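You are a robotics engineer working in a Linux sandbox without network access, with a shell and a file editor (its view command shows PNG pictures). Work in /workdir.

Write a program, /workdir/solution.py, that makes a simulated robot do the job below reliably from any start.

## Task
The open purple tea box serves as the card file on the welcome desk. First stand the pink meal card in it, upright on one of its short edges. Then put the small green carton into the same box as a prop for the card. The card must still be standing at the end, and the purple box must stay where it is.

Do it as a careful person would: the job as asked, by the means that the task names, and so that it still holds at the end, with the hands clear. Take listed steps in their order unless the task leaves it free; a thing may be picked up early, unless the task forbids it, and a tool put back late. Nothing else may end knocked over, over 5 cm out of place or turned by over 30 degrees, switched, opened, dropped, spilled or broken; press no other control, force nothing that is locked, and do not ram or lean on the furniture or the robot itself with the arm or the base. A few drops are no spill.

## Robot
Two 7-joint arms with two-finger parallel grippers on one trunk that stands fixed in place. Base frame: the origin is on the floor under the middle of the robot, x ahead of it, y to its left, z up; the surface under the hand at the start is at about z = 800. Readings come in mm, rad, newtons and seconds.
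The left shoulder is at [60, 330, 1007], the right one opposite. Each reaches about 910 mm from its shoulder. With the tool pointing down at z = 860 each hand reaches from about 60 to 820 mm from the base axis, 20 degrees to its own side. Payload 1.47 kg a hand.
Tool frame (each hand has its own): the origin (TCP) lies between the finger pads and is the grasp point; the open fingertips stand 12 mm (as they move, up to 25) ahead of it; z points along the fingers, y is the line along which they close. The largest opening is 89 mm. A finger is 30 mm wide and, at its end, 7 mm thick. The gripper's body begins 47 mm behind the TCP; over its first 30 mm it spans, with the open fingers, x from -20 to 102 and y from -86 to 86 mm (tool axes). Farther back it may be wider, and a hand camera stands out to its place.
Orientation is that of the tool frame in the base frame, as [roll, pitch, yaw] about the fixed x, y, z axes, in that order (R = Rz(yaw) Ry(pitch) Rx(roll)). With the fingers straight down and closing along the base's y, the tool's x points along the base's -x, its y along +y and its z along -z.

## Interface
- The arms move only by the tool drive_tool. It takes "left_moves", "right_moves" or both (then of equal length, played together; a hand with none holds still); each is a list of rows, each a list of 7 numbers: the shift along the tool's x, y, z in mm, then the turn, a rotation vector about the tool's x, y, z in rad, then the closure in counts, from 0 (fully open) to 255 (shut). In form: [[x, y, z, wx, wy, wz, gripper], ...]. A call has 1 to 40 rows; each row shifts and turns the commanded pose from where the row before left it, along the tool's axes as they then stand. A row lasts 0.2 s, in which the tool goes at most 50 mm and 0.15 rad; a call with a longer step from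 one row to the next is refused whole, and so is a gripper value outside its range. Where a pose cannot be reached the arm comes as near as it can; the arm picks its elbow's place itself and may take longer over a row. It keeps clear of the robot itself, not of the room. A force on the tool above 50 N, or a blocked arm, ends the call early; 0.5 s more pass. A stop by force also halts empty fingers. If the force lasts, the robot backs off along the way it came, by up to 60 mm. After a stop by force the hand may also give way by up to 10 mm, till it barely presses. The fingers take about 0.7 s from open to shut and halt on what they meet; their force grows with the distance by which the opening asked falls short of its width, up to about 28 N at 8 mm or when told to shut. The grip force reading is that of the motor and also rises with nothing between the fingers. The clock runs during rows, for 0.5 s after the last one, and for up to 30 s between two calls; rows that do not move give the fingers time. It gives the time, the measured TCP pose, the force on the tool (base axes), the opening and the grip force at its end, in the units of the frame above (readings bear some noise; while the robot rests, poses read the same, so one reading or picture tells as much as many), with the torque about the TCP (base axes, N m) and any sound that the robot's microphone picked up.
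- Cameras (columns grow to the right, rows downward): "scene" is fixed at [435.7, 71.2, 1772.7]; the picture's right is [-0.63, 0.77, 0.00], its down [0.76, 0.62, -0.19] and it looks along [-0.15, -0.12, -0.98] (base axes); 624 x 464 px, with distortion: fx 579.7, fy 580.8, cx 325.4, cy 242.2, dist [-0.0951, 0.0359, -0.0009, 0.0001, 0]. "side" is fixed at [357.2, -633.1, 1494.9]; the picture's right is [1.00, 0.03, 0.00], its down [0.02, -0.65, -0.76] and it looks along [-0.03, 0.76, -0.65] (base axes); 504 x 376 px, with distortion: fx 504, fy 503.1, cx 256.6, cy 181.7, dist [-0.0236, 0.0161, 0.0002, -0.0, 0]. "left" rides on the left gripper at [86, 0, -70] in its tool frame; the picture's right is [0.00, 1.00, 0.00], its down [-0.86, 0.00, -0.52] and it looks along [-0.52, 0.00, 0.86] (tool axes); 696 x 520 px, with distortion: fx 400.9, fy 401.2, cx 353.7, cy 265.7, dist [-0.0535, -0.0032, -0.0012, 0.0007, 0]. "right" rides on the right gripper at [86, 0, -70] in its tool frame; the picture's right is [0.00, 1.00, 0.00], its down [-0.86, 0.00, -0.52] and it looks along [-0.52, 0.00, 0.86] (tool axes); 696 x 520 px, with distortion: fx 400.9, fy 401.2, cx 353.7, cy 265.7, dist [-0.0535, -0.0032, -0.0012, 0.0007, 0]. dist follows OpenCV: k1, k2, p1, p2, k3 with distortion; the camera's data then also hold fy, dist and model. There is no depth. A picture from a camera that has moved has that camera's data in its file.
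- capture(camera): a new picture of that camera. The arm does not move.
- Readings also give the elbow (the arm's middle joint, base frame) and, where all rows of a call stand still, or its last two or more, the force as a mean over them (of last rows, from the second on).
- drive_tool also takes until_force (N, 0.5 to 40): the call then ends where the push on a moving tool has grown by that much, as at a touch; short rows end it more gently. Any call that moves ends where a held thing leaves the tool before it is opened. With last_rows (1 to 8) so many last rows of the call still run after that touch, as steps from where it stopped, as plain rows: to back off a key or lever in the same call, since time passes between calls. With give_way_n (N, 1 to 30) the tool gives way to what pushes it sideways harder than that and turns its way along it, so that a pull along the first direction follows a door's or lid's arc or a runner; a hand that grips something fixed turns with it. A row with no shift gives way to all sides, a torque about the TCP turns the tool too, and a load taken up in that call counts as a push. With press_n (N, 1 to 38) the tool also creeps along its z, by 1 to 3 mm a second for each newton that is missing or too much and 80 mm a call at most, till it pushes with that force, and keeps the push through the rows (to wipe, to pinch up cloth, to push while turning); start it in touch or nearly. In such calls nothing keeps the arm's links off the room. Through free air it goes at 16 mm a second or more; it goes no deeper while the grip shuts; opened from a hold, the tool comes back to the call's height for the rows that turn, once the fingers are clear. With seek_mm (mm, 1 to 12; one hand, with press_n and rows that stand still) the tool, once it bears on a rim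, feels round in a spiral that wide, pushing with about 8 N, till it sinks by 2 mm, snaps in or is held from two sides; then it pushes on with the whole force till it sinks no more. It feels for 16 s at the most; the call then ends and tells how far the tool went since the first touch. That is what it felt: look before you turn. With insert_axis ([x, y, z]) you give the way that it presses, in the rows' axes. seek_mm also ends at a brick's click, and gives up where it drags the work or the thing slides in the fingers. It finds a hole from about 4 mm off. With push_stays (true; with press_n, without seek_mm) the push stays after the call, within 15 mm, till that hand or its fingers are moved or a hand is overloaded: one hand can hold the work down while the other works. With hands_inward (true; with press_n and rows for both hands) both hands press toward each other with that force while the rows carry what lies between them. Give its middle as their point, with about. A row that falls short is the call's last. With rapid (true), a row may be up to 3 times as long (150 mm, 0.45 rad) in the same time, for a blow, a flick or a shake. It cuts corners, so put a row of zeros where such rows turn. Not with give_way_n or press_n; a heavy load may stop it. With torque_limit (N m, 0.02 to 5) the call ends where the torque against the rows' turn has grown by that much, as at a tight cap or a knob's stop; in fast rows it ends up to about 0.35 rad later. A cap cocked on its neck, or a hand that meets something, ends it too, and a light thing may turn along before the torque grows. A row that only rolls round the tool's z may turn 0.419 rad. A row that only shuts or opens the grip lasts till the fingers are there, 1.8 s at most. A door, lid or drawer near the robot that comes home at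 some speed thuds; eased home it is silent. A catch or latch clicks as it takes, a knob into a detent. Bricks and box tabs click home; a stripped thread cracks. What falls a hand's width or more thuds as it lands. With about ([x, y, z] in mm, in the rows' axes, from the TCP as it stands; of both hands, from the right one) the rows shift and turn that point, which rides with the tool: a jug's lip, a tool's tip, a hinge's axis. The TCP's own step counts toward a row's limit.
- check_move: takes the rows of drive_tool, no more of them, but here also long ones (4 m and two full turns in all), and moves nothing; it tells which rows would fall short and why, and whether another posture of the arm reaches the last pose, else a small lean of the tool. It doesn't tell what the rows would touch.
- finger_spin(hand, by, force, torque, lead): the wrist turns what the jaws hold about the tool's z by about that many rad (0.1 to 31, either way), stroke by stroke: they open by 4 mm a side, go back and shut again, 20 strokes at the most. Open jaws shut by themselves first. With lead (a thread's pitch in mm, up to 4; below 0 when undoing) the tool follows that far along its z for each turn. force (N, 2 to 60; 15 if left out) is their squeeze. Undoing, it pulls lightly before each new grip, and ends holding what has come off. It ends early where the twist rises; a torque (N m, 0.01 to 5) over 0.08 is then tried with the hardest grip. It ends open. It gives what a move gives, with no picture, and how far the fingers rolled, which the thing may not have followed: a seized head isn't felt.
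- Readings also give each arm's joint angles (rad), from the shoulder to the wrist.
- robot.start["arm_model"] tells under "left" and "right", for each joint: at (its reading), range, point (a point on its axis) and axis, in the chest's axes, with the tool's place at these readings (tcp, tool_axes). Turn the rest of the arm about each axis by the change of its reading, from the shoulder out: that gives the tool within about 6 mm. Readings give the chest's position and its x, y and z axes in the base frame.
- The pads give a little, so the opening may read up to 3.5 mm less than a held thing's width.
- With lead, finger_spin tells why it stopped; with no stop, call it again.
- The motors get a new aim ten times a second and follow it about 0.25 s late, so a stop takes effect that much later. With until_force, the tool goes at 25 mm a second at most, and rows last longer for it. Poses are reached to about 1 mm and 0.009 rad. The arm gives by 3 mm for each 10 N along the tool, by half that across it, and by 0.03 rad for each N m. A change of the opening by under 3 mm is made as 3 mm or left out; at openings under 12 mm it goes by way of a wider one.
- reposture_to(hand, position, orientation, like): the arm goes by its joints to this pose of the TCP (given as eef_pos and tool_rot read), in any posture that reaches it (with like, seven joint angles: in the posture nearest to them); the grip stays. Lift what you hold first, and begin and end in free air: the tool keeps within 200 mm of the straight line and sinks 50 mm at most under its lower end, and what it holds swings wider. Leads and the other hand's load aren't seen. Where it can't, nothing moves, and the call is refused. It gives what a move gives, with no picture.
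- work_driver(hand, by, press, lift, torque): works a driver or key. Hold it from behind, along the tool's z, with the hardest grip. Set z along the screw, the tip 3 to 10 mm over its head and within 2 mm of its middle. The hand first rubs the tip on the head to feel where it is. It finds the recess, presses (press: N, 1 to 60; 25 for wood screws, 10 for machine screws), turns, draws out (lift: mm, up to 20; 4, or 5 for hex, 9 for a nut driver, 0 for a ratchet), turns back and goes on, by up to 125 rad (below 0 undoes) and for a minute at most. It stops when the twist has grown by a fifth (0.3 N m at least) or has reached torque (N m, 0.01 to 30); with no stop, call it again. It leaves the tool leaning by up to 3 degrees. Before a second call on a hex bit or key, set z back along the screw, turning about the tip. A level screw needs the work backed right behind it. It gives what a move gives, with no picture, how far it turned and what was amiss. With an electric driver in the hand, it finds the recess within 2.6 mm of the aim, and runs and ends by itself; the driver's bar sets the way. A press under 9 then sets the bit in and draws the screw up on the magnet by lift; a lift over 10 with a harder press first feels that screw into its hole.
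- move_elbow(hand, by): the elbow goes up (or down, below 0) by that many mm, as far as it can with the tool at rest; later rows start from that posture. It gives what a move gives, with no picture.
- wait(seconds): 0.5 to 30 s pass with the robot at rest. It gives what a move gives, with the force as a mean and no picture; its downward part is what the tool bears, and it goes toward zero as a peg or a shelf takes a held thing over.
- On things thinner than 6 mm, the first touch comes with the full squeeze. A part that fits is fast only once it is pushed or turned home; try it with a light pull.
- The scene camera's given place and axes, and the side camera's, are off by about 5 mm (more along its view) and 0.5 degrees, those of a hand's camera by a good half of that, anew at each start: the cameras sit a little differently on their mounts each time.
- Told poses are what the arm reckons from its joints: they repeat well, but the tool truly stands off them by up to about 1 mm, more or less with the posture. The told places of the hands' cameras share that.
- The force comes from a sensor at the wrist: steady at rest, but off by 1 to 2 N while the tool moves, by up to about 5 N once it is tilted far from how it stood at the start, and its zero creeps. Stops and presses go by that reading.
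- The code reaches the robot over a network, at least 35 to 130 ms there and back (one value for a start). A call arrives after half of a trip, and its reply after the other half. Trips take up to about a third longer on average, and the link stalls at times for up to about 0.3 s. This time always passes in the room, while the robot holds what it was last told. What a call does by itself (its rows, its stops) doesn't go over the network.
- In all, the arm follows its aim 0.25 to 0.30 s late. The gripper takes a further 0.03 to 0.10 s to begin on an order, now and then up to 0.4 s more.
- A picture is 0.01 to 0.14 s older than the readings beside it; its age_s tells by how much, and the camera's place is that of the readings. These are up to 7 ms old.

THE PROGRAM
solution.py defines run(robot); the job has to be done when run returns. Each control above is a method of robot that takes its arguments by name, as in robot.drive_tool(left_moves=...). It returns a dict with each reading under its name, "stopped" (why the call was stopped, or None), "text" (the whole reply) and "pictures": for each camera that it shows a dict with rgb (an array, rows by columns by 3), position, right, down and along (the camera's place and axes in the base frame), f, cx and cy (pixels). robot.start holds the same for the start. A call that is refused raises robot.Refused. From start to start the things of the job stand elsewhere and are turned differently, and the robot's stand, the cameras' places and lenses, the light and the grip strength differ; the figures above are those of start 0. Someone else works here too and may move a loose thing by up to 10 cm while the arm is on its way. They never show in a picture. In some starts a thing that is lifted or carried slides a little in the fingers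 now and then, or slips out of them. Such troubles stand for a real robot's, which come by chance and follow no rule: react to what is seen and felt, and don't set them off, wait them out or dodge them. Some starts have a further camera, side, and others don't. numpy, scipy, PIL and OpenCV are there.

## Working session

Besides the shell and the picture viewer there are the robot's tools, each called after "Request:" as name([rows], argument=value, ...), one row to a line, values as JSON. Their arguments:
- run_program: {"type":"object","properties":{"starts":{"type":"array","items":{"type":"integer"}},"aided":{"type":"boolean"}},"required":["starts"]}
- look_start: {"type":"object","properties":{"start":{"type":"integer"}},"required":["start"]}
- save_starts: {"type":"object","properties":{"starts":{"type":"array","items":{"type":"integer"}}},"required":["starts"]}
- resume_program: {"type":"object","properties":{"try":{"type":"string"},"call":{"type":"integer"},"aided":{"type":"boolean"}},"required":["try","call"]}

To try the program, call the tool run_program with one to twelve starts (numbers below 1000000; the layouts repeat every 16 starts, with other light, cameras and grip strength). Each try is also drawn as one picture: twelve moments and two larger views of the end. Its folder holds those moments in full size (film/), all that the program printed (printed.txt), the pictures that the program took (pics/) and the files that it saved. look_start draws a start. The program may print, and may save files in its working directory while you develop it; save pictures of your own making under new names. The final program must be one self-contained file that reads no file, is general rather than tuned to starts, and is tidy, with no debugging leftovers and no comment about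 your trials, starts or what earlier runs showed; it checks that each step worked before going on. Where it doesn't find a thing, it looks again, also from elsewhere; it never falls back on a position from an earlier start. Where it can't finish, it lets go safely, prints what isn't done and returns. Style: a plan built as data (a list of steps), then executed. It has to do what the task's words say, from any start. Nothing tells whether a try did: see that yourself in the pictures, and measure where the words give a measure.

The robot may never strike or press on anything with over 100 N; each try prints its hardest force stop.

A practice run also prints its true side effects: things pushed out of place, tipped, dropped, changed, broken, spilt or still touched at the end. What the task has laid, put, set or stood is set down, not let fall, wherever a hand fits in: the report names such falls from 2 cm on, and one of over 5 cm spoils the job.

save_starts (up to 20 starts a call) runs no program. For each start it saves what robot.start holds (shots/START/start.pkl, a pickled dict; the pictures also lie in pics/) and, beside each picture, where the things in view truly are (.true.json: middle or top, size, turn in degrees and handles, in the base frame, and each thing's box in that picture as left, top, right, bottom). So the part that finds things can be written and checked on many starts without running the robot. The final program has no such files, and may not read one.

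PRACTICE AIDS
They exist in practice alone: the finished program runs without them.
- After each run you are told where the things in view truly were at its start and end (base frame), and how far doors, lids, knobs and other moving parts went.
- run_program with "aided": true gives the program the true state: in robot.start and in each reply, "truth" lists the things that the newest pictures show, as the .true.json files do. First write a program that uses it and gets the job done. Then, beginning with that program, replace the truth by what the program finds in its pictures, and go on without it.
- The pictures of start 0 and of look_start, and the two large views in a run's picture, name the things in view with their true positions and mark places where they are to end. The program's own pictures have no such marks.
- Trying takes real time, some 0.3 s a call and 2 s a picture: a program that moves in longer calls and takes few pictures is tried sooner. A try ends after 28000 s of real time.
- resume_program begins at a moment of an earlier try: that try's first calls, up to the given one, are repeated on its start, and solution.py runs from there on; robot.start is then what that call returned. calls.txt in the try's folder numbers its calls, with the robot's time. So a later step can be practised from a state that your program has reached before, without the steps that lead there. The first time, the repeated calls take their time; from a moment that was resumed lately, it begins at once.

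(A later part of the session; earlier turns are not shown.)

View /workdir/runs/043_start58/film.png

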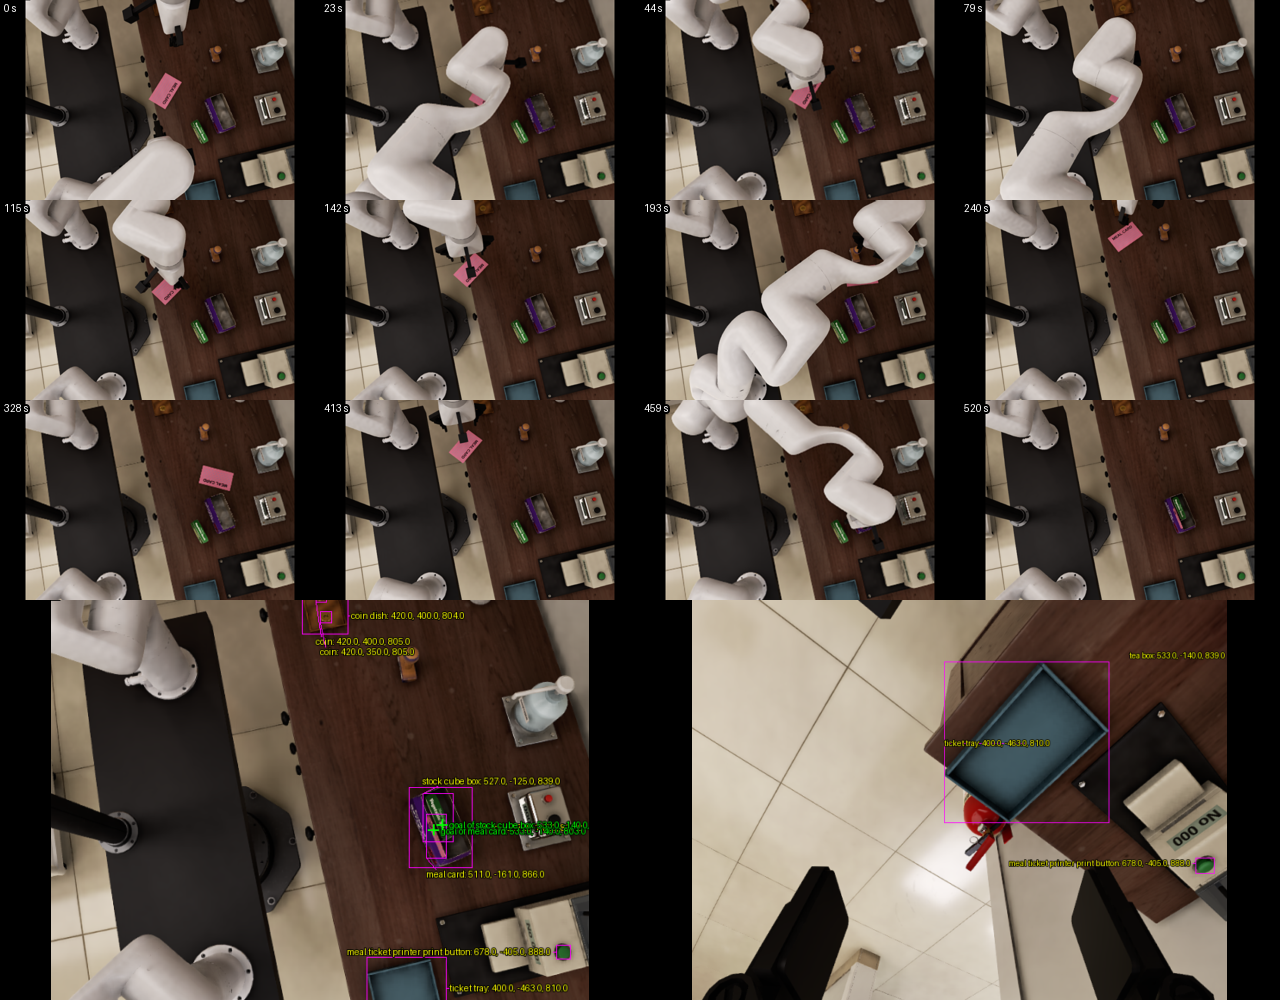

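```bash
cd /workdir && wc -l src/*.py && cat src/a_head.py src/d_plan.py
```

```text
  149 src/a_head.py
  386 src/b_vision.py
  225 src/c_hand.py
  280 src/d_plan.py
  461 src/e_job.py
   56 src/f_run.py
  108 src/z_debug.py
 1665 total
"""Stands the meal card in the tea box and puts the green carton beside it as a prop.

Lengths are in mm, angles in rad, forces in N. Poses are 4 x 4 matrices in the base frame.
"""
import contextlib
import copy
import itertools
from typing import Callable, NamedTuple

import cv2
import numpy as np
from scipy import ndimage
from scipy.optimize import least_squares, minimize
from scipy.spatial.transform import Rotation

X, Y, Z = np.eye(3)
DEGREE = np.pi / 180

DESK = 800.0
MAX_OPENING = 88.8
EMPTY_HEIGHT, CARD_HEIGHT = DESK + 205, DESK + 226  # of the TCP, at which a hand passes over everything
EASY_YAW = 120 * DEGREE  # toward the hand's own side: its wrist has room to roll both ways from there
HOPELESS = -500.0  # the merit of a way that the arm cannot go


class Thing(NamedTuple):
    name: str
    colour: str
    size: tuple
    outline: tuple  # the size by which it shows, less its rounded edges


CARD = Thing("card", "pink", (127.0, 76.0, 2.0), (127.0, 76.0, 2.0))
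BOX = Thing("box", "purple", (140.0, 66.0, 78.0), (132.0, 58.0, 75.0))
CARTON = Thing("carton", "green", (88.0, 24.0, 72.0), (85.0, 21.0, 70.0))

# The box's bright rim, from the box's middle. It lies off centre, since one long wall leans in.
RIM_X, RIM_Y, RIM_Z = (-63.4, 62.3), (-23.3, 28.0), 40.3
EDGE_STEP = 3  # between the points at which edges are looked for

# The room in the box, from the box's middle.
END_WALL, SIDE_WALL, FLOOR, BRIM = 60.5, 27.3, -36.0, 39.0

# The card is slid under the fingertips until it juts out over the desk's edge, and is taken there.
SHIFT_LEAD, TURN_LEAD = 1.04, 1.19  # the fingertips' motion over that of the card, which lags
LEDGE = 12.0  # how far its middle stays inside the edge
PICK_ANGLE = 34 * DEGREE  # the least by which the hand must point outward to keep its wrist off the robot
PICK_ANGLE_SLACK = 9 * DEGREE  # by which the card's long axis may differ from that
PICK_SLOPE, PICK_OPENING = 12 * DEGREE, 36.0
CARD_REACH = 124.0  # from the TCP to the held card's foot

# The card stands toward one end of the box and leans on a long wall; the carton blocks its foot.
CARD_ALONG, CARD_ASIDE, CARD_LEAN = 18.5, 17.0, 6 * DEGREE
CARTON_DEPTH = 12.0  # of the grip, since only the fingers' thin tips fit into the box beside the carton
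TIP_DEPTH = 7.5  # how far the fingertips may go under the rim
CARTON_SQUEEZE = (3.0, 0.0, -4.0)  # the openings, less its width, by which the fingers close gently on the carton


class Trouble(Exception):
    """A step did not work out; it may be tried again."""


class OutOfReach(Trouble):
    """The arm cannot go where it was to go, and has not moved."""


# ---------------------------------------------------------------- geometry

def pose(position=(0, 0, 0), axes=np.eye(3)):
    matrix = np.eye(4)
    matrix[:3, :3], matrix[:3, 3] = axes, position
    return matrix


def shift(x=0.0, y=0.0, z=0.0):
    return pose((x, y, z))


def turn(axis, angle):
    return pose(axes=Rotation.from_rotvec(axis * angle).as_matrix())


def nudge(six):
    return pose(six[:3], Rotation.from_rotvec(six[3:]).as_matrix())


def inverse(matrix):
    return pose(-matrix[:3, :3].T @ matrix[:3, 3], matrix[:3, :3].T)


def apply(matrix, points):
    return np.asarray(points, float) @ matrix[:3, :3].T + matrix[:3, 3]


def rotation_between(a, b):
    """The rotation vector, in base axes, that takes pose a's axes to pose b's."""
    return Rotation.from_matrix(b[:3, :3] @ a[:3, :3].T).as_rotvec()


def apart(a, b):
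    """Distance and angle between two poses."""
    return np.linalg.norm(a[:3, 3] - b[:3, 3]), np.linalg.norm(rotation_between(a, b))


def close(a, b, distance, angle):
    return np.all(np.less(apart(a, b), (distance, angle)))


def heading(matrix):
    return np.arctan2(matrix[1, 0], matrix[0, 0])


def wrap(angle, period=2 * np.pi):
    return (angle + period / 2) % period - period / 2


def level(position, yaw):
    return pose(position) @ turn(Z, yaw)


def raised(matrix, height):
    return shift(z=max(0.0, height - matrix[2, 3])) @ matrix


def pointing_down(position, yaw):
    """A tool pose with the fingers down; the hand's camera looks toward yaw."""
    return level(position, yaw) @ turn(Y, np.pi)


def part_way(a, b, part, long_way=False):
    rotation = rotation_between(a, b)
    if long_way:
        rotation *= 1 - 2 * np.pi / np.linalg.norm(rotation)
    return pose(a[:3, 3] + part * (b - a)[:3, 3], Rotation.from_rotvec(part * rotation).as_matrix() @ a[:3, :3])


def between(a, b, step, swing, long_way=False):
    """The poses that lead from a to b in even steps of at most step and swing."""
    distance, angle = apart(a, b)
    count = int(np.ceil(max(distance / step, (2 * np.pi - angle if long_way else angle) / swing, 1)))
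    return [part_way(a, b, (index + 1) / count, long_way) for index in range(count)]


def lattice(xs, ys, zs):
    return np.array(list(itertools.product(xs, ys, zs)), float)


def corners(size):
    return lattice(*[(-side / 2, side / 2) for side in size])


# ---------------------------------------------------------------- choosing

class Room:
    """The free room over the desk: what some view sees through, less the things that count as solid."""

    CELL = 6.0
    CORNER = np.array([180.0, -480.0, DESK + 3])
    SHAPE = (112, 161, 40)

    def __init__(self, views, edge, places, solids):
        cells = self.CORNER + self.CELL * np.indices(self.SHAPE).reshape(3, -1).T
        blocked = np.ones(len(cells), bool)
        for view in views:
            explained = self.explained(view, places)
            eye, doubtful = view.camera[:3, 3], cells[blocked]
            on_desk = eye + (doubtful - eye) * (eye[2] - DESK) / np.maximum(eye[2] - doubtful[:, 2:], 1)
            past_edge = (apply(inverse(edge), on_desk)[:, 0] < 10) & (doubtful[:, 2] < eye[2] - 60)
            blocked[blocked] = ~past_edge & (sample(explained, view.project(doubtful)) == 0)
        blocked &= apply(inverse(edge), cells)[:, 0] > 10
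        blocked = ndimage.binary_opening(blocked.reshape(self.SHAPE), np.ones((2, 2, 1)))
        depth = np.clip(ndimage.distance_transform_edt(blocked) - 1, 0, 3)
        self.gaps = self.CELL * (ndimage.distance_transform_edt(~blocked) - depth)
        for thing in set(solids) & set(places):
            outside = np.abs(apply(inverse(places[thing]), cells)) - np.array(thing.size) / 2
            distance = np.linalg.norm(np.maximum(outside, 0), axis=1) + np.minimum(outside.max(axis=1), 0)
            self.gaps = np.minimum(self.gaps, distance.reshape(self.SHAPE))

    @staticmethod
    def explained(view, places):
        """A mask of where a view shows the desk or a known thing. Thin white parts count as thicker than they are."""
        white = cv2.dilate(cv2.morphologyEx(view.colours["white"], cv2.MORPH_OPEN, square(5)), square(17))
        mask = view.colours["wood"] > white
        for thing, place in places.items():
            shape = cv2.convexHull(np.int32(view.project(apply(place, corners(np.add(thing.size, 14))))))
            mask |= cv2.fillConvexPoly(np.zeros_like(white), shape, 1) > white * (thing is BOX)
        return np.uint8(mask)

    def gap(self, points):
        """The room that is left around some points: the least over the last but one axis."""
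        cells = np.moveaxis((points - self.CORNER) / self.CELL, -1, 0)
        return ndimage.map_coordinates(self.gaps, cells, order=1, mode="nearest").min(axis=-1)


def crowding(gap):
    """A cost that sets in where a gap falls under 24 mm."""
    return (np.maximum(24 - gap, 0) / 5) ** 2


class Slide(NamedTuple):
    """The fingertips press on the card and take it along; a card that leans is pushed by its edge instead."""
    hand: Hand
    opening: float
    start: np.ndarray  # the tool's pose
    way: np.ndarray
    swing: float
    cost: float

    @property
    def end(self):
        """The tool's last pose. It goes a little farther than the card, which lags."""
        return level(self.start[:3, 3] + SHIFT_LEAD * self.way, TURN_LEAD * self.swing) @ pose(axes=self.start[:3, :3])


class SlidePlanner:
    """Finds the slides that bring the card to the desk's edge, turned for one hand to take it."""

    FACE = lattice(np.linspace(-63.5, 63.5, 9), np.linspace(-38, 38, 5), [2])
    YAWS = np.arange(0, 181, 45) * DEGREE

    def __init__(self, room, edge, hands, taker, spent):
        self.room, self.edge, self.hands, self.taker, self.spent = room, edge, hands, taker, spent
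        self.stages = apply(edge, lattice((75, 100, 130), taker.side * np.arange(10, 260, 35), [1]))
        ledges = apply(edge, lattice([LEDGE], taker.side * np.arange(100, 205, 25), [1]))
        self.ledges = [ledge for ledge in ledges if self.untried(ledge, 20)]
        self.points = {opening: hand_points(opening) for opening in (25.0, MAX_OPENING)}
        self.known = {}

    def swing(self, card):
        """The turn that the card still lacks."""
        return wrap(heading(self.edge) + self.taker.side * PICK_ANGLE - heading(card), np.pi)

    def untried(self, spot, radius):
        return all(np.linalg.norm(spot - other) > radius for other in self.spent)

    def ready(self, card):
        """Whether the card lies so that the arm can take it, and the lower finger stays off the desk."""
        finger = lattice((-15, 15), [-self.taker.side * PICK_OPENING / 2], [fingertip(PICK_OPENING)])
        juts = apply(inverse(self.edge) @ ledge_grip(card, self.taker), finger)[:, 0].max() < -4
        in_reach = 80 < self.taker.side * card[1, 3] < 225 and abs(self.swing(card)) < PICK_ANGLE_SLACK
        return juts and in_reach and self.untried(card[:3, 3], 10) and not leans(card)

    def slide(self, hand, card, yaw, goal, swing=0.0, offset=0.0):
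        """A slide with its cost. Turning takes the open fingers, set along the card; shifting takes narrow ones.

        The fingers press on a spot that lies by an offset from the card's middle.
        """
        opening = MAX_OPENING if swing else 25.0
        start = pointing_down(card[:3, 3] + offset + (1 + fingertip(opening)) * Z, yaw)
        way, parts = goal - card[:3, 3], np.linspace(0, 1, 9)[:, None]

        def swept(points):
            flat = (points[:, :2] - card[:2, 3]) @ (1, 1j) * np.exp(1j * swing * parts)
            return np.dstack([flat.real, flat.imag, points[:, 2] + 0 * parts]) + card[:3, 3] * (1, 1, 0) + \
                parts[..., None] * way
        body = swept(apply(start, self.points[opening]))
        on_desk = apply(inverse(self.edge), body[:, :6])[..., 0].min(axis=1) + 22
        gaps = np.min([self.room.gap(body), self.room.gap(swept(apply(card, self.FACE))) + 10, on_desk], axis=0)
        cost = 1 + (hand is not self.taker) + np.linalg.norm(way) / 150 + crowding(gaps).max() + crowding(gaps).mean()
        return Slide(hand, opening, start, way, swing, cost)

    def slides(self, card, goal, last):
        """The ways of taking the card to a goal: by a shift alone, or by a turn, which needs some shift to work."""
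        swing, length = self.swing(card), np.linalg.norm(goal - card[:3, 3])
        for hand in self.hands:
            if max(hand.distance(card[:3, 3]), hand.distance(goal)) > 640:
                continue
            if length > 3:
                for yaw in hand.side * self.YAWS:
                    yield self.slide(hand, card, yaw, goal, offset=13 * self.edge[:3, 0])
            if not last and abs(swing) > PICK_ANGLE_SLACK / 2:
                for turned, half_turns in itertools.product((swing, swing - np.sign(swing) * np.pi), range(-3, 3)):
                    yaw = heading(card) + (half_turns + 0.5) * np.pi
                    natural = all(-0.3 < hand.side * angle < 3.3 for angle in (yaw, yaw + TURN_LEAD * turned))
                    if natural and abs(turned) < 2.0 and length > 54 * abs(turned):
                        yield self.slide(hand, card, yaw, goal, turned)

    def pushes(self, card):
        """The ways of pushing a leaning card sideways off its support, by an edge that rises, with their costs."""
        downhill = np.angle(card[:2, 2] @ (1, 1j) / card[2, 2])
        for middle in (np.array([X, -X, Y, -Y]) * CARD.size / 2) @ card[:3, :3].T:
            inward = np.angle(-middle[:2] @ (1, 1j))
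            slant, height = wrap(downhill - inward), card[2, 3] - DESK
            if 30 * DEGREE < abs(slant) < 110 * DEGREE:
                under_edge = level((*middle[:2], max(1, (height + middle[2]) / 2 - 2) - height), inward)
                goal = apply(level(card[:3, 3], inward + np.sign(slant) * 15 * DEGREE), 85 * X)
                for hand, yaw, aside in itertools.product(self.hands, (inward, inward + np.pi), (6, 16)):
                    one = self.slide(hand, card, yaw, goal, offset=apply(under_edge, (-25, np.sign(slant) * aside, 0)))
                    inland = apply(inverse(self.edge), goal)[0]
                    yield one.cost + crowding(inland - 10) + inland / 10, one

    def options(self, card, allowed=3):
        """First slides with the cost of the whole way to the edge, the cheapest first."""
        if leans(card):
            return sorted(self.pushes(card), key=lambda option: option[0])
        key = (allowed, *card[:2, 3].round(), round(self.swing(card), 2))
            options = []
            if abs(self.swing(card)) < PICK_ANGLE_SLACK - 1 * DEGREE:
                for goal in self.ledges:
                    lifting = self.room.gap(apply(level(goal + 45 * self.edge[:3, 0], heading(card)), self.FACE))
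                    options += [(one.cost + crowding(lifting + 10), one) for one in self.slides(card, goal, True)]
            if allowed > 1 and min([cost for cost, _ in options], default=np.inf) > 3:
                for goal in self.stages:
                    for one in self.slides(card, goal, False):
                        rest = self.options(level(goal, heading(card) + one.swing), allowed - 1)
                        options += [(one.cost + cost, one) for cost, _ in rest[:1]]
            self.known[key] = sorted(options, key=lambda option: option[0])

    def cost(self, card):
        return 0 if self.ready(card) else min([cost for cost, _ in self.options(card)], default=99)


def card_grip(card, hand, slope):
    """The tool's pose that holds a lying card by one end, lifted by a slope while its far edge stays down."""
    tool = pose((-CARD_REACH, 0, 0), np.column_stack([hand.side * Y, hand.side * Z, X]))
    return card @ shift(CARD.size[0] / 2) @ turn(Y, slope) @ tool


def ledge_grip(card, hand):
    """The grip on the card's jutting end. Where the card points too little outward, the grip is askew."""
    angle = wrap(heading(card), np.pi)
    return card_grip(level(card[:3, 3], angle), hand, PICK_SLOPE) @ swivel(max(PICK_ANGLE - hand.side * angle, 0))


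def card_seat(slot, lean, yaw):
    """The tool's pose as it stands the card in the box. The slot is the box's pose with x toward the card's end."""
    foot = slot @ shift(CARD_ALONG, lean * CARD_ASIDE, FLOOR) @ turn(X, -lean * CARD_LEAN)
    return foot @ pointing_down((0, 0, CARD_REACH), yaw)


def card_entry(slot, lean, yaw):
    """The tool's pose with the card's foot over the middle of the box's mouth."""
    return slot @ shift(-10, -lean * CARD_ASIDE, BRIM - FLOOR + 24) @ inverse(slot) @ card_seat(slot, lean, yaw)


def lies_flat(carton):
    return abs(carton[2, 1]) > 0.5


def carton_height(carton):
    """The height of the carton as it stands, on a long or a short narrow face."""
    return CARTON.size[0 if abs(carton[2, 0]) > 0.5 else 2]


def carton_length(height):
    return CARTON.size[0] + CARTON.size[2] - height


def carrying_height(height):
    """The TCP's height at which a carton this high passes over the standing card."""
    return DESK + CARD.size[0] + 20 + height - CARTON_DEPTH + fingertip(0)


def carton_grip(foot, height):
    """The tool's pose that holds a standing carton by the top of one end. The foot is the pose under that end."""
    return foot @ pointing_down((15, 0, height - CARTON_DEPTH + fingertip(0)), 0)


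def carton_grips(carton):
    """The grips on the two ends of a carton that stands on the desk."""
    height, across = carton_height(carton), heading(carton @ turn(Z, np.pi / 2))
    return [carton_grip(level((*carton[:2, 3], DESK), across + quarter) @ shift(-carton_length(height) / 2), height)
            for quarter in (np.pi / 2, -np.pi / 2)]


def carton_seat(slot, height, along=-57.0, aside=0.0):
    """The tool's pose as it stands the carton in the box; it holds the end that is away from the card."""
    return carton_grip(slot @ shift(along, aside, FLOOR), height)


def comfort(hand, room, opening, *poses):
    """How well a hand would get through some poses, by its joints and by the room around it at the last."""
    ease, gap = hand.ease(*poses), room.gap(apply(poses[-1], hand_points(opening)))
    twist = abs(wrap(heading(poses[-1]) + np.pi - hand.side * EASY_YAW))
    return 30 * min(ease, 0.25) - twist - crowding(gap) / 3 if ease >= 0 else HOPELESS


class CartonRoute(NamedTuple):
    merit: float
    hand: Hand
    end: int  # which of the carton's two grips
    direct: bool  # if not, the hand only brings the carton nearer for the other one


def carton_route(hands, room, carton, slot):
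    """The best way of fetching the carton to the box."""
    seat, high, routes = carton_seat(slot, carton_height(carton)), carrying_height(carton_height(carton)), []
    placing = {hand: comfort(hand, room, 29, raised(seat, high), seat) for hand in hands}
    relay = max(placing.values()) - 20
    for hand, (end, grip) in itertools.product(hands, enumerate(carton_grips(carton))):
        taking = comfort(hand, room, 40, raised(grip, high), grip) - hand.distance(grip[:3, 3]) / 500
        routes.append(CartonRoute(taking + max(placing[hand], relay), hand, end, placing[hand] > relay))
    return max(routes, key=lambda route: route.merit)


def slanted_grips(carton):
    """The grips across either end of a carton that lies flat, each with the foot that it is to stand on.

    The tool slants, so that a quarter turn about its closing line leaves it slanting the other way.
    """
    length, thickness, width = CARTON.size
    tips = shift(26 - length / 2, 0, 13.5) @ turn(Y, -np.pi / 4)
    grip = tips @ pointing_down((0, 0, fingertip(width)), np.pi)
    foot = shift(length / 2, 0, thickness / 2) @ turn(Y, -np.pi / 2)
    middles = [level((*carton[:2, 3], DESK), heading(carton) + half_turn) for half_turn in (0, np.pi)]
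    return [(middle @ grip, middle @ foot) for middle in middles]


def free_spot(hand, hands, room, edge, hold):
    """The tool's pose that sets down what it holds on a free spot of the desk, in reach of both hands.

    The hold is the tool's pose as seen from the foot of what it holds.
    """
    around = lattice((-50, 0, 50), (-50, 0, 50), (10, 60))
    body = hand_points(MAX_OPENING)
    options = []
    for spot in apply(edge, lattice(np.arange(80, 261, 30), np.arange(-240, 241, 30), [0])):
        far = max(one.distance(spot) for one in hands)
        cost = crowding(room.gap(spot + around)) + max(far - 560, 0) / 20 + hand.distance(spot) / 500
        for yaw in np.arange(8) * np.pi / 4:
            tool = level(spot, yaw) @ hold
            swing = apart(hand.pose, tool)[1]
            options.append((cost + crowding(room.gap(apply(tool, body))) + swing / 10, tool))
    for _, tool in sorted(options, key=lambda option: option[0])[:60]:
        if hand.ease(tool) > 0.15:
            return tool
    raise Trouble("there is no free spot on the desk")
```

```bash
cd /workdir && cat src/e_job.py src/f_run.py
```

```text
# ---------------------------------------------------------------- the job

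class Job:
    """What is known of the desk, and the skills that the plan calls on."""

    def __init__(self, robot):
        self.link = Link(robot)
        self.hands = self.left, self.right = Hand(self.link, "left"), Hand(self.link, "right")
        self.fixed_cameras = [name for name in ("scene", "side") if name in robot.start["pictures"]]
        self.overview, self.recent = [], []  # the fixed cameras' first views, and the hands' last ones
        self.around_box = []  # the views in which the box was found
        self.places = {}  # of the things that are known to rest somewhere
        self.edge = self.box_home = None
        self.taker = None  # the hand that is to take the card
        self.spent = []  # the spots on the desk's edge at which the card could not be taken
        self.hold = self.skin = None  # of the carton: the tool's pose as seen from its foot, and its look
        self.carton_inside = False

    def holder(self, thing):
        return next((hand for hand in self.hands if hand.load is thing), None)

    # ------------------------------------------------------------ looking

    def look(self, hand):
        reply = self.link.call("capture", camera=hand.name)
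        self.recent = self.recent[-2:] + [View(reply["pictures"][hand.name], hand.camera_error)]
        return self.recent[-1]

    def look_wide(self):
        return [View(self.link.call("capture", camera=name)["pictures"][name]) for name in self.fixed_cameras]

    def park(self, hand):
        goal = pointing_down((300, 470 * hand.side, DESK + 320), 50 * DEGREE * hand.side)
        if apart(hand.pose, goal)[0] > 20:
            with contextlib.suppress(OutOfReach):
                hand.travel(goal)
            hand.settle(goal)

    def use(self, hand):
        """Gives a hand the desk to itself."""
        self.park(self.right if hand is self.left else self.left)
        return hand

    def hand_for(self, spot):
        """The hand that is at work, if it easily reaches a spot, else the nearer one."""
        return min(self.hands, key=lambda hand: max(hand.distance(spot), 610) + abs(hand.pose[1, 3]) / 100)

    def look_down(self, hand, spot, yaws, height=DESK + 225, stand_off=15, asides=(0, 70, -70, 130, -130)):
        """Looks at a spot from above, at the first of the yaws that the arm manages, from as near as it can."""
        self.use(hand)
        offsets = sorted(itertools.product((15, -10, 65, 130), asides), key=lambda o: np.hypot(o[0] - stand_off, o[1]))
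        for (back, aside), yaw in itertools.product(offsets, yaws):
            goal = level((*spot[:2], height), yaw) @ pointing_down((-back, aside, 0), 0)
            if hand.ease(goal) > 0.1:
                with contextlib.suppress(OutOfReach):
                    hand.travel(goal)
                    return self.look(hand)
        raise Trouble(f"the {hand.name} hand cannot look at {spot[:2].round()}")

    @staticmethod
    def yaws(hand, change):
        """The yaws that suit a hand, first those that differ by about change from its present one."""
        choices = hand.side * np.arange(0, 181, 30) * DEGREE
        return sorted(choices, key=lambda yaw: abs(abs(wrap(yaw - hand.yaw)) - change))

    def search(self, thing):
        """Roughly where a thing is: by the fixed cameras, then with the arms out of their way, then by the hands."""
        def views():
            yield from self.look_wide()
            self.park_hands()
            yield from self.look_wide()
            for hand in self.hands:
                for x, y in ((380, 300), (380, 60), (600, 60), (600, 300)):
                    yield self.look_down(hand, np.array([x, y * hand.side, DESK]), self.yaws(hand, 0), DESK + 280)
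        for view in views():
            spot = whereabouts(view, thing)
            if spot is not None:
                return spot
        raise Trouble(f"the {thing.name} is nowhere to be seen")

    def aim(self, thing, hand=None, change=0.0):
        """Brings a hand's camera over a thing; gives the hand, the view and roughly where the thing is."""
        spot = self.places[thing][:3, 3] if thing in self.places else self.search(thing)
        for tolerance in (45, 45, 70, 100):
            looker = hand or self.hand_for(spot)
            view = self.look_down(looker, spot, self.yaws(looker, change))
            seen = whereabouts(view, thing)
            if seen is not None and np.linalg.norm((seen - spot)[:2]) < tolerance:
                return looker, view, seen
            spot, change = (self.search(thing), 50 * DEGREE) if seen is None else (seen, change)
        raise Trouble(f"the {thing.name} does not come into view")

    def locate(self, thing):
        """Measures a thing that rests on the desk, from two sides."""
        for change in (0, 50 * DEGREE, 50 * DEGREE):
            hand, first, spot = self.aim(thing, change=change)
            second = self.look_down(hand, spot, self.yaws(hand, 90 * DEGREE)[:3])
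            place = find_resting([first, second], thing)
            if place is not None:
                self.places[thing] = place
                return place
        self.places.pop(thing, None)
        raise Trouble(f"the {thing.name} cannot be made out")

    def confirm(self, thing, *views, freedom=None):
        """Measures a thing afresh in close views, and objects if it is no longer where it was."""
        found = fit(views, thing, self.places[thing], freedom, reaches=(12, 7, 4))
        if not found.sound or not close(found.place, self.places[thing], 6, 6 * DEGREE):
            del self.places[thing]
            raise Trouble(f"the {thing.name} is not where it was")
        self.places[thing] = found.place
        return found.place

    def room(self, solids, views=None):
        return Room(self.recent + (views or self.overview + self.around_box), self.edge, self.places, solids)

    # ------------------------------------------------------------ getting ready

    def clear_view(self):
        self.park_hands()
        self.overview = self.look_wide()

    def calibrate(self, hand):
        """Finds how a hand's camera sits on its mount, from the card as seen from three sides."""
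        hand.camera_error = np.eye(4)
        _, _, spot = self.aim(CARD, hand)
        views = []
        for yaw, height in ((10, 210), (95, 160), (180, 185)):
            yaws = hand.side * (yaw + np.array([0, -20, 20, -40])) * DEGREE
            views.append(self.look_down(hand, spot, yaws, DESK + height))
        place = find_resting(views[-1:], CARD)
        if place is None:
            raise Trouble("the card cannot be made out")
        found = fit(views, CARD, place, camera_freedom=(3, 3, 3, 0.006, 0.006, 0.006), reaches=(25, 14, 8, 5, 3))
        if not found.sound or found.support.sum(axis=1).min() < 200:
            raise Trouble("the views of the card do not agree")
        hand.camera_error, self.places[CARD], self.recent = found.camera_error, found.place, []

    def find_edge(self):
        for y in (100, 220, 0):
            view = self.look_down(self.left, np.array([290, y, DESK]), np.array([180, 160]) * DEGREE, DESK + 205)
            self.edge = find_desk_edge(view)
            if self.edge is not None:
                return
        raise Trouble("the desk's edge cannot be made out")

    def find_box(self):
        """Gives the box's place, and measures it first if it is not known."""
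        if BOX not in self.places:
            box = self.locate(BOX)
            hand = self.hand_for(box[:3, 3])
            along = sorted(heading(box) + np.array([0, np.pi]), key=lambda yaw: abs(wrap(yaw - hand.yaw)))
            view = self.look_down(hand, box[:3, 3], along, asides=(0,))
            self.places[BOX] = right_way_round(view, self.confirm(BOX, view))
            self.around_box = self.recent
        if self.box_home is None:
            self.box_home = self.places[BOX]
        return self.places[BOX]

    def inspect_box(self):
        """Looks into the box from two sides; gives the pose of the card if that stands in it, else None."""
        box, views = self.find_box(), []
        hand = self.hand_for(box[:3, 3])
        slanted = heading(box) + np.array([55, 125, -55, -125]) * DEGREE
        for least in (0, 0.7):
            yaws = [yaw for yaw in slanted if abs(wrap(yaw - hand.yaw)) >= least]
            yaws.sort(key=lambda yaw: abs(wrap(yaw - hand.side * np.pi / 2)))
            views.append(self.look_down(hand, box[:3, 3], yaws, DESK + 240, stand_off=65))
        box = self.confirm(BOX, *views)
        mouth = apply(box, lattice(np.arange(-56, 57, 2), np.arange(-22, 23, 2), [BRIM - 4]))
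        self.carton_inside = np.mean([view.shows("green", mouth) for view in views]) > 0.03
        card = self.places[CARD] = find_standing_card(views, box)
        if card is None:
            del self.places[CARD]
        return card

    # ------------------------------------------------------------ the card

    def best_seat(self, hand):
        """The merit, the slot, the lean and the hand's yaw that best suit the card and, after it, the carton."""
        box, room, options = self.find_box(), self.room(()), []
        held = lattice((-CARD.size[1] / 2, 0, CARD.size[1] / 2), [0], np.arange(0, CARD_REACH, 10))
        for end in (0, np.pi):
            slot = box @ turn(Z, end)
            later = carton_route(self.hands, room, self.places[CARTON], slot).merit if CARTON in self.places else 0
            for lean, yaw in itertools.product((1, -1), (0, np.pi)):
                entry = card_entry(slot, lean, yaw)
                now = comfort(hand, room, 20, entry, card_seat(slot, lean, yaw))
                now -= crowding(room.gap(apply(entry, held))) / 3
                options.append((now + max(later, HOPELESS / 4), end, lean, yaw))
        return max(options)

    def ready_card(self):
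        """Brings the card to where the fingers get round it. If it stands somewhere, it is there already."""
        if self.carton_inside:
            raise Trouble("the carton is in the box before the card")
        if self.holder(CARD):
            return
        in_box = (CARD not in self.places or stands(self.places[CARD])) and self.inspect_box() is not None
        seats = {hand: self.best_seat(hand)[0] for hand in self.hands}
        for _ in range(8):
            card = self.places[CARD] if in_box else self.locate(CARD)
            if stands(card):
                self.taker = self.taker or max(seats, key=seats.get)
                return
            room = self.room((BOX, CARTON), self.look_wide())
            planners = {hand: SlidePlanner(room, self.edge, self.hands, hand, self.spent) for hand in self.hands}
            self.taker = self.taker or max(self.hands, key=lambda hand: seats[hand] - planners[hand].cost(card))
            if planners[self.taker].ready(card):
                return
            slides = (slide for _, slide in planners[self.taker].options(card))
            self.slide_card(next((slide for slide in slides if slide.hand.ease(slide.start, slide.end) > 0.1), None))
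        raise Trouble("the card does not follow the fingers")

    def slide_card(self, slide):
        if slide is None:
            self.taker = None
            raise Trouble("there is no way to slide the card to the edge")
        hand = self.use(slide.hand)
        hand.travel(raised(slide.start, DESK + 112), slide.opening)
        card = self.confirm(CARD, self.look(hand))
        hand.move(shift(z=7) @ slide.start)
        if leans(card):
            if any(hand.feel(goal, 2, step=4) for goal in (slide.start, slide.end)):
                raise Trouble("the fingers met something as they pushed the card off its support")
        elif hand.feel(shift(z=-10) @ slide.start, 3, step=2) and hand.pose[2, 3] < slide.start[2, 3] + 4:
            start, end = hand.pose, shift(z=hand.pose[2, 3] - slide.start[2, 3]) @ slide.end
            hand.drive([start] * 4 + between(start, end, 5, 0.055), press_n=6 if slide.swing else 8)
        else:
            raise Trouble("the fingers did not come down on the card")
        self.places[CARD] = shift(*(hand.pose - slide.start)[:2, 3]) @ card
        hand.drive(between(hand.pose, shift(z=30) @ hand.pose, 10, 0.1))

    def pick_up_card(self):
        if self.holder(CARD):
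            return
        if stands(self.places[CARD]):
            self.draw_card_out(self.use(self.taker))
        else:
            self.take_card_from_edge(self.use(self.taker))

    def take_card_from_edge(self, hand):
        """Lays the hand level before the card's jutting end, and points it down again whatever comes of it.

        The card is brought well over the desk before it is turned upright.
        """
        card = self.places[CARD]
        grip = ledge_grip(card, hand)
        before = shift(*-40 * grip[:2, 2], -17) @ grip
        self.spent.append(card[:3, 3])
        hand.travel(pointing_down((*card[:2, 3], DESK + 170), hand.side * PICK_ANGLE), PICK_OPENING)
        hand.move(shift(z=77) @ before)
        try:
            self.confirm(CARD, self.look(hand))
            self.pinch_card(hand, before, grip)
            self.spent.pop()
            hand.move(shift(*(45 * self.edge[:3, 0] + 45 * Z)) @ grip, step=12)
        finally:
            hand.rise(DESK + 160)
            hand.move(pose(apply(self.edge, (110, 170 * hand.side, 160)), grip[:3, :3]))
            hand.move(pointing_down(apply(self.edge, (180, 190 * hand.side, 245)), hand.side * PICK_ANGLE))

    def pinch_card(self, hand, before, grip):
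        """Reaches round the card's end, raises it on the lower finger and closes; backs out if that fails."""
        hand.move(before, step=25)
        try:
            if hand.feel(shift(z=-17) @ grip, 4, step=6):
                raise Trouble("the fingers met something on their way round the card")
            hand.asked_opening = 16
            hand.drive(between(hand.pose, shift(z=-2) @ grip, 4, 0.02))
            hand.take(CARD, [0], CARD_HEIGHT)
        except Trouble:
            hand.asked_opening = PICK_OPENING
            hand.move(shift(z=before[2, 3] - hand.pose[2, 3]) @ hand.pose, step=5)
            hand.move(before, step=10)
            raise
        del self.places[CARD]

    def draw_card_out(self, hand):
        """Takes a card that stands, in the box or against something, by its top.

        If it leans far, the open fingers first lead its top back over its foot.
        """
        card, room = self.places[CARD], self.room(())
        foot = card @ turn(Y, np.sign(card[2, 0]) * np.pi / 2) @ shift(z=-CARD.size[0] / 2)
        lean, top = np.arcsin(foot[2, 0]), CARD.size[0] * Z
        righted = foot @ turn(Y, lean - np.clip(lean, -10 * DEGREE, 10 * DEGREE))
        grips = [righted @ pointing_down((0, 0, CARD_REACH), yaw) for yaw in (np.pi / 2, -np.pi / 2)]
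        grip = max(grips, key=lambda grip: comfort(hand, room, 36, grip @ shift(z=-100), grip))
        overhang = apply(foot, top) - apply(righted, top)
        astride = raised(shift(*overhang) @ grip @ shift(z=-10), DESK + BOX.size[2] + fingertip(36) + 7)
        hand.travel(astride @ shift(z=-35), 36)
        if any(hand.feel(goal, 2, step=4) for goal in (astride, shift(*-0.3 * overhang[:2]) @ astride, grip)):
            raise Trouble("the fingers met something on their way round the card")
        hand.take(CARD, [20, 8, 0], CARD_HEIGHT)
        del self.places[CARD]
        hand.move(grip @ shift(z=-100), step=10)

    def stand_card(self):
        hand = self.use(self.taker)
        merit, end, lean, yaw = self.best_seat(hand)
        if merit < HOPELESS / 2:
            self.lay_card_down(hand)
            raise Trouble(f"the {hand.name} hand does not reach the box")
        hand.travel(card_entry(self.places[BOX] @ turn(Z, end), lean, yaw))
        view = self.look(hand)
        slot, slip = self.confirm(BOX, view) @ turn(Z, end), card_slip(view, hand.pose)
        if slip is None:
            raise Trouble("the card does not show in the hand")
        seat = card_seat(slot, lean, yaw)
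        tool = seat @ inverse(slip)
        hand.move(card_entry(slot, lean, yaw) @ inverse(slip))
        touched = hand.feel(shift(z=12) @ tool, 2) or hand.feel(shift(z=-6) @ tool, 2, step=1.5)
        if not touched or hand.pose[2, 3] > tool[2, 3] + 30:
            raise Trouble("the card did not come down on the box's floor")
        hand.release(20)
        self.places[CARD] = seat @ pose((0, 0, CARD_REACH - CARD.size[0] / 2), np.column_stack([Z, X, Y]))
        hand.move(hand.pose @ shift(z=-50), step=10)

    def lay_card_down(self, hand):
        """Lets the card down on its far edge, at a low slope, and draws the fingers from under it."""
        hold = card_grip(shift(), hand, 25 * DEGREE)
        tool = free_spot(hand, self.hands, self.room((BOX, CARTON), self.look_wide()), self.edge, hold)
        hand.travel(shift(z=30) @ tool)
        hand.feel(shift(z=-3) @ tool, 1.5)
        hand.release(16)
        hand.move(hand.pose @ shift(z=-45), step=5)
        self.taker = None

    def check_card(self):
        card = self.inspect_box()
        if card is None:
            raise Trouble("the card does not stand in the box")
        foot, up = stance(self.places[BOX], card)
        cramped = up[2] < np.cos(13 * DEGREE) or abs(foot[0]) < 13 or foot[1] * np.sign(up[1]) < 9
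        if cramped and not self.carton_inside:
            raise Trouble("the card leaves no room for the carton")

    # ------------------------------------------------------------ the carton

    def card_slot(self):
        """The box's pose with x toward the card's end."""
        box = self.places[BOX]
        return box @ turn(Z, np.pi * (stance(box, self.places[CARD])[0][0] < 0))

    def prop_seat(self, height):
        """The tool's pose that stands the carton against the card's foot, with the fingers clear of the card."""
        slot = self.card_slot()
        foot, up = stance(slot, self.places[CARD])
        along = np.clip(foot[0] - CARD.size[1] / 2 - 36, 2.5 - END_WALL, 7 - END_WALL)
        aside = np.clip(foot[1] - np.sign(up[1]) * (CARTON.size[1] / 2 + 2.5), -3.5, 3.5)
        return carton_seat(slot, height, along, aside)

    def fetch_carton(self):
        """Gets the carton, upright, into a hand that reaches the box."""
        if self.carton_inside:
            return
        for _ in range(4):
            carton, room = self.locate(CARTON), self.room((BOX, CARD))
            if lies_flat(carton):
                self.set_carton_down(self.take_flat_carton(room))
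                continue
            route = carton_route(self.hands, room, carton, self.card_slot())
            self.take_carton(route.hand, route.end)
            if route.direct:
                return
            self.set_carton_down(route.hand)
        raise Trouble("the carton cannot be brought into a hand that reaches the box")

    def take_carton(self, hand, end):
        self.use(hand).travel(shift(z=50) @ carton_grips(self.places[CARTON])[end], 40)
        carton = self.confirm(CARTON, *self.recent[-2:], self.look(hand))
        grip, height = carton_grips(carton)[end], carton_height(carton)
        self.close_on_carton(hand, grip, CARTON.size[1], height)
        self.hold = carton_grip(shift(-carton_length(height) / 2), height)
        self.skin = Skin(self.look(hand), hand.pose, carton_length(height), height)
        hand.rise(step=15)

    def take_flat_carton(self, room):
        """Takes a carton that lies flat so that it can be stood on its end; gives the hand that holds it."""
        def merit(option):
            hand, grip = option[0], grips[option[1]][0]
            return comfort(hand, room, MAX_OPENING, grip @ shift(z=-60), grip) - hand.distance(grip[:3, 3]) / 500
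        grips = slanted_grips(self.places[CARTON])
        hand, end = max(itertools.product(self.hands, (0, 1)), key=merit)
        self.use(hand).travel(grips[end][0] @ shift(z=-60))
        grip, foot = slanted_grips(self.confirm(CARTON, *self.recent[-2:], self.look(hand)))[end]
        self.close_on_carton(hand, grip, CARTON.size[2], CARTON.size[2])
        self.hold = inverse(foot) @ grip
        hand.rise(step=15)
        return hand

    def close_on_carton(self, hand, grip, width, height):
        hand.move(grip @ shift(z=-24), step=15)
        if hand.feel(grip, 2, step=4):
            raise Trouble("the fingers met something on their way round the carton")
        hand.take(CARTON, np.add(width, CARTON_SQUEEZE), carrying_height(height))
        del self.places[CARTON]

    def set_carton_down(self, hand):
        tool = free_spot(hand, self.hands, self.room((BOX, CARD), self.look_wide()), self.edge, self.hold)
        self.use(hand).travel(shift(z=35) @ tool)
        if not hand.feel(shift(z=-6) @ tool, 2):
            raise Trouble("the carton did not come down on the desk")
        hand.release(min(hand.asked_opening + 20, MAX_OPENING))
        self.places[CARTON] = tool @ inverse(self.hold) @ shift(z=CARTON.size[2] / 2)
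        hand.move(hand.pose @ shift(z=-50), step=12)

    def put_carton_in(self):
        if self.carton_inside:
            return
        hand, height = self.holder(CARTON), self.skin.height
        self.use(hand).travel(raised(self.prop_seat(height), hand.clear_height))
        for above in (16, 8):
            view = self.look(hand)
            self.confirm(BOX, view, freedom=(10, 10, 0, 0, 0, 0))  # too little of the rim shows to tell its turn
            slip = self.skin.slip(view, hand.pose)
            if slip is None:
                raise Trouble("the carton has shifted too far in the fingers")
            tool = self.prop_seat(height) @ inverse(slip)
            hand.move(shift(z=BRIM - FLOOR + above) @ tool, step=12)
        tips = apply(tool, hand_points(24))[:, 2].min()
        short = max(self.places[BOX][2, 3] + BRIM - TIP_DEPTH - tips, -3)
        if hand.feel(shift(z=short) @ tool, 2, step=4) and hand.pose[2, 3] > tool[2, 3] + 16:
            raise Trouble("the carton met something on its way into the box")
        hand.release(29)
        hand.move(shift(z=50) @ hand.pose, step=8)

    # ------------------------------------------------------------ the end

    def check_result(self):
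        card = self.inspect_box()
        if not self.carton_inside:
            raise Trouble("the carton is not in the box")
        if card is None or abs(card[2, 0]) < np.cos(20 * DEGREE):
            raise Trouble("the card no longer stands upright")
        distance = apart(self.places[BOX], self.box_home)[0]
        if distance > 10:
            print(f"The box stands {distance:.0f} mm from where it was first seen.")

    def park_hands(self):
        for hand in self.hands:
            self.park(hand)

    def recover(self):
        """Gets the hands clear after a trouble. The carton is set down, to be gripped afresh."""
        for hand in self.hands:
            hand.rise()
            if hand.load is CARTON:
                self.set_carton_down(hand)
            if hand.load is None:
                self.park(hand)

    def give_up(self):
        """Sets down what is still held and takes the hands away."""
        self.recover()
        if self.holder(CARD):
            self.lay_card_down(self.holder(CARD))
        self.park_hands()


# ---------------------------------------------------------------- the plan

class Step(NamedTuple):
    name: str
    action: Callable
    back_to: str = ""  # the step to go on from after a trouble; the same one if left empty


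PLAN = [
    Step("clear the view", Job.clear_view),
    Step("calibrate the right camera", lambda job: job.calibrate(job.right)),
    Step("find the carton", lambda job: job.locate(CARTON)),
    Step("calibrate the left camera", lambda job: job.calibrate(job.left)),
    Step("find the desk's edge", Job.find_edge),
    Step("find the box", Job.find_box),
    Step("bring the card within grasp", Job.ready_card),
    Step("pick up the card", Job.pick_up_card, "bring the card within grasp"),
    Step("stand the card in the box", Job.stand_card, "bring the card within grasp"),
    Step("check the card", Job.check_card, "bring the card within grasp"),
    Step("pick up the carton", Job.fetch_carton, "check the card"),
    Step("put the carton in the box", Job.put_carton_in, "check the card"),
    Step("check the result", Job.check_result, "check the card"),
    Step("take the hands away", Job.park_hands),
]
TRIES = 8


def attempt(name, action, job):
    """Runs an action; tells whether it went without trouble."""
    try:
        action(job)
    except Trouble as trouble:
        print(f"{name}: {trouble}")
        return False
    return True


def run(robot):
    job = Job(robot)
    names = [step.name for step in PLAN]
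    index, failures = 0, []
    while index < len(PLAN):
        step = PLAN[index]
        if attempt(step.name, step.action, job):
            index += 1
            continue
        failures.append(step.name)
        if failures.count(step.name) == TRIES:
            any(attempt("let go", Job.give_up, job) for _ in range(2))
            print("Not done:", "; ".join(names[index:]))
            return
        any(attempt("get clear", Job.recover, job) for _ in range(2))
        index = names.index(step.back_to or step.name)
    print("The card stands in the box, and the carton props it.")
```

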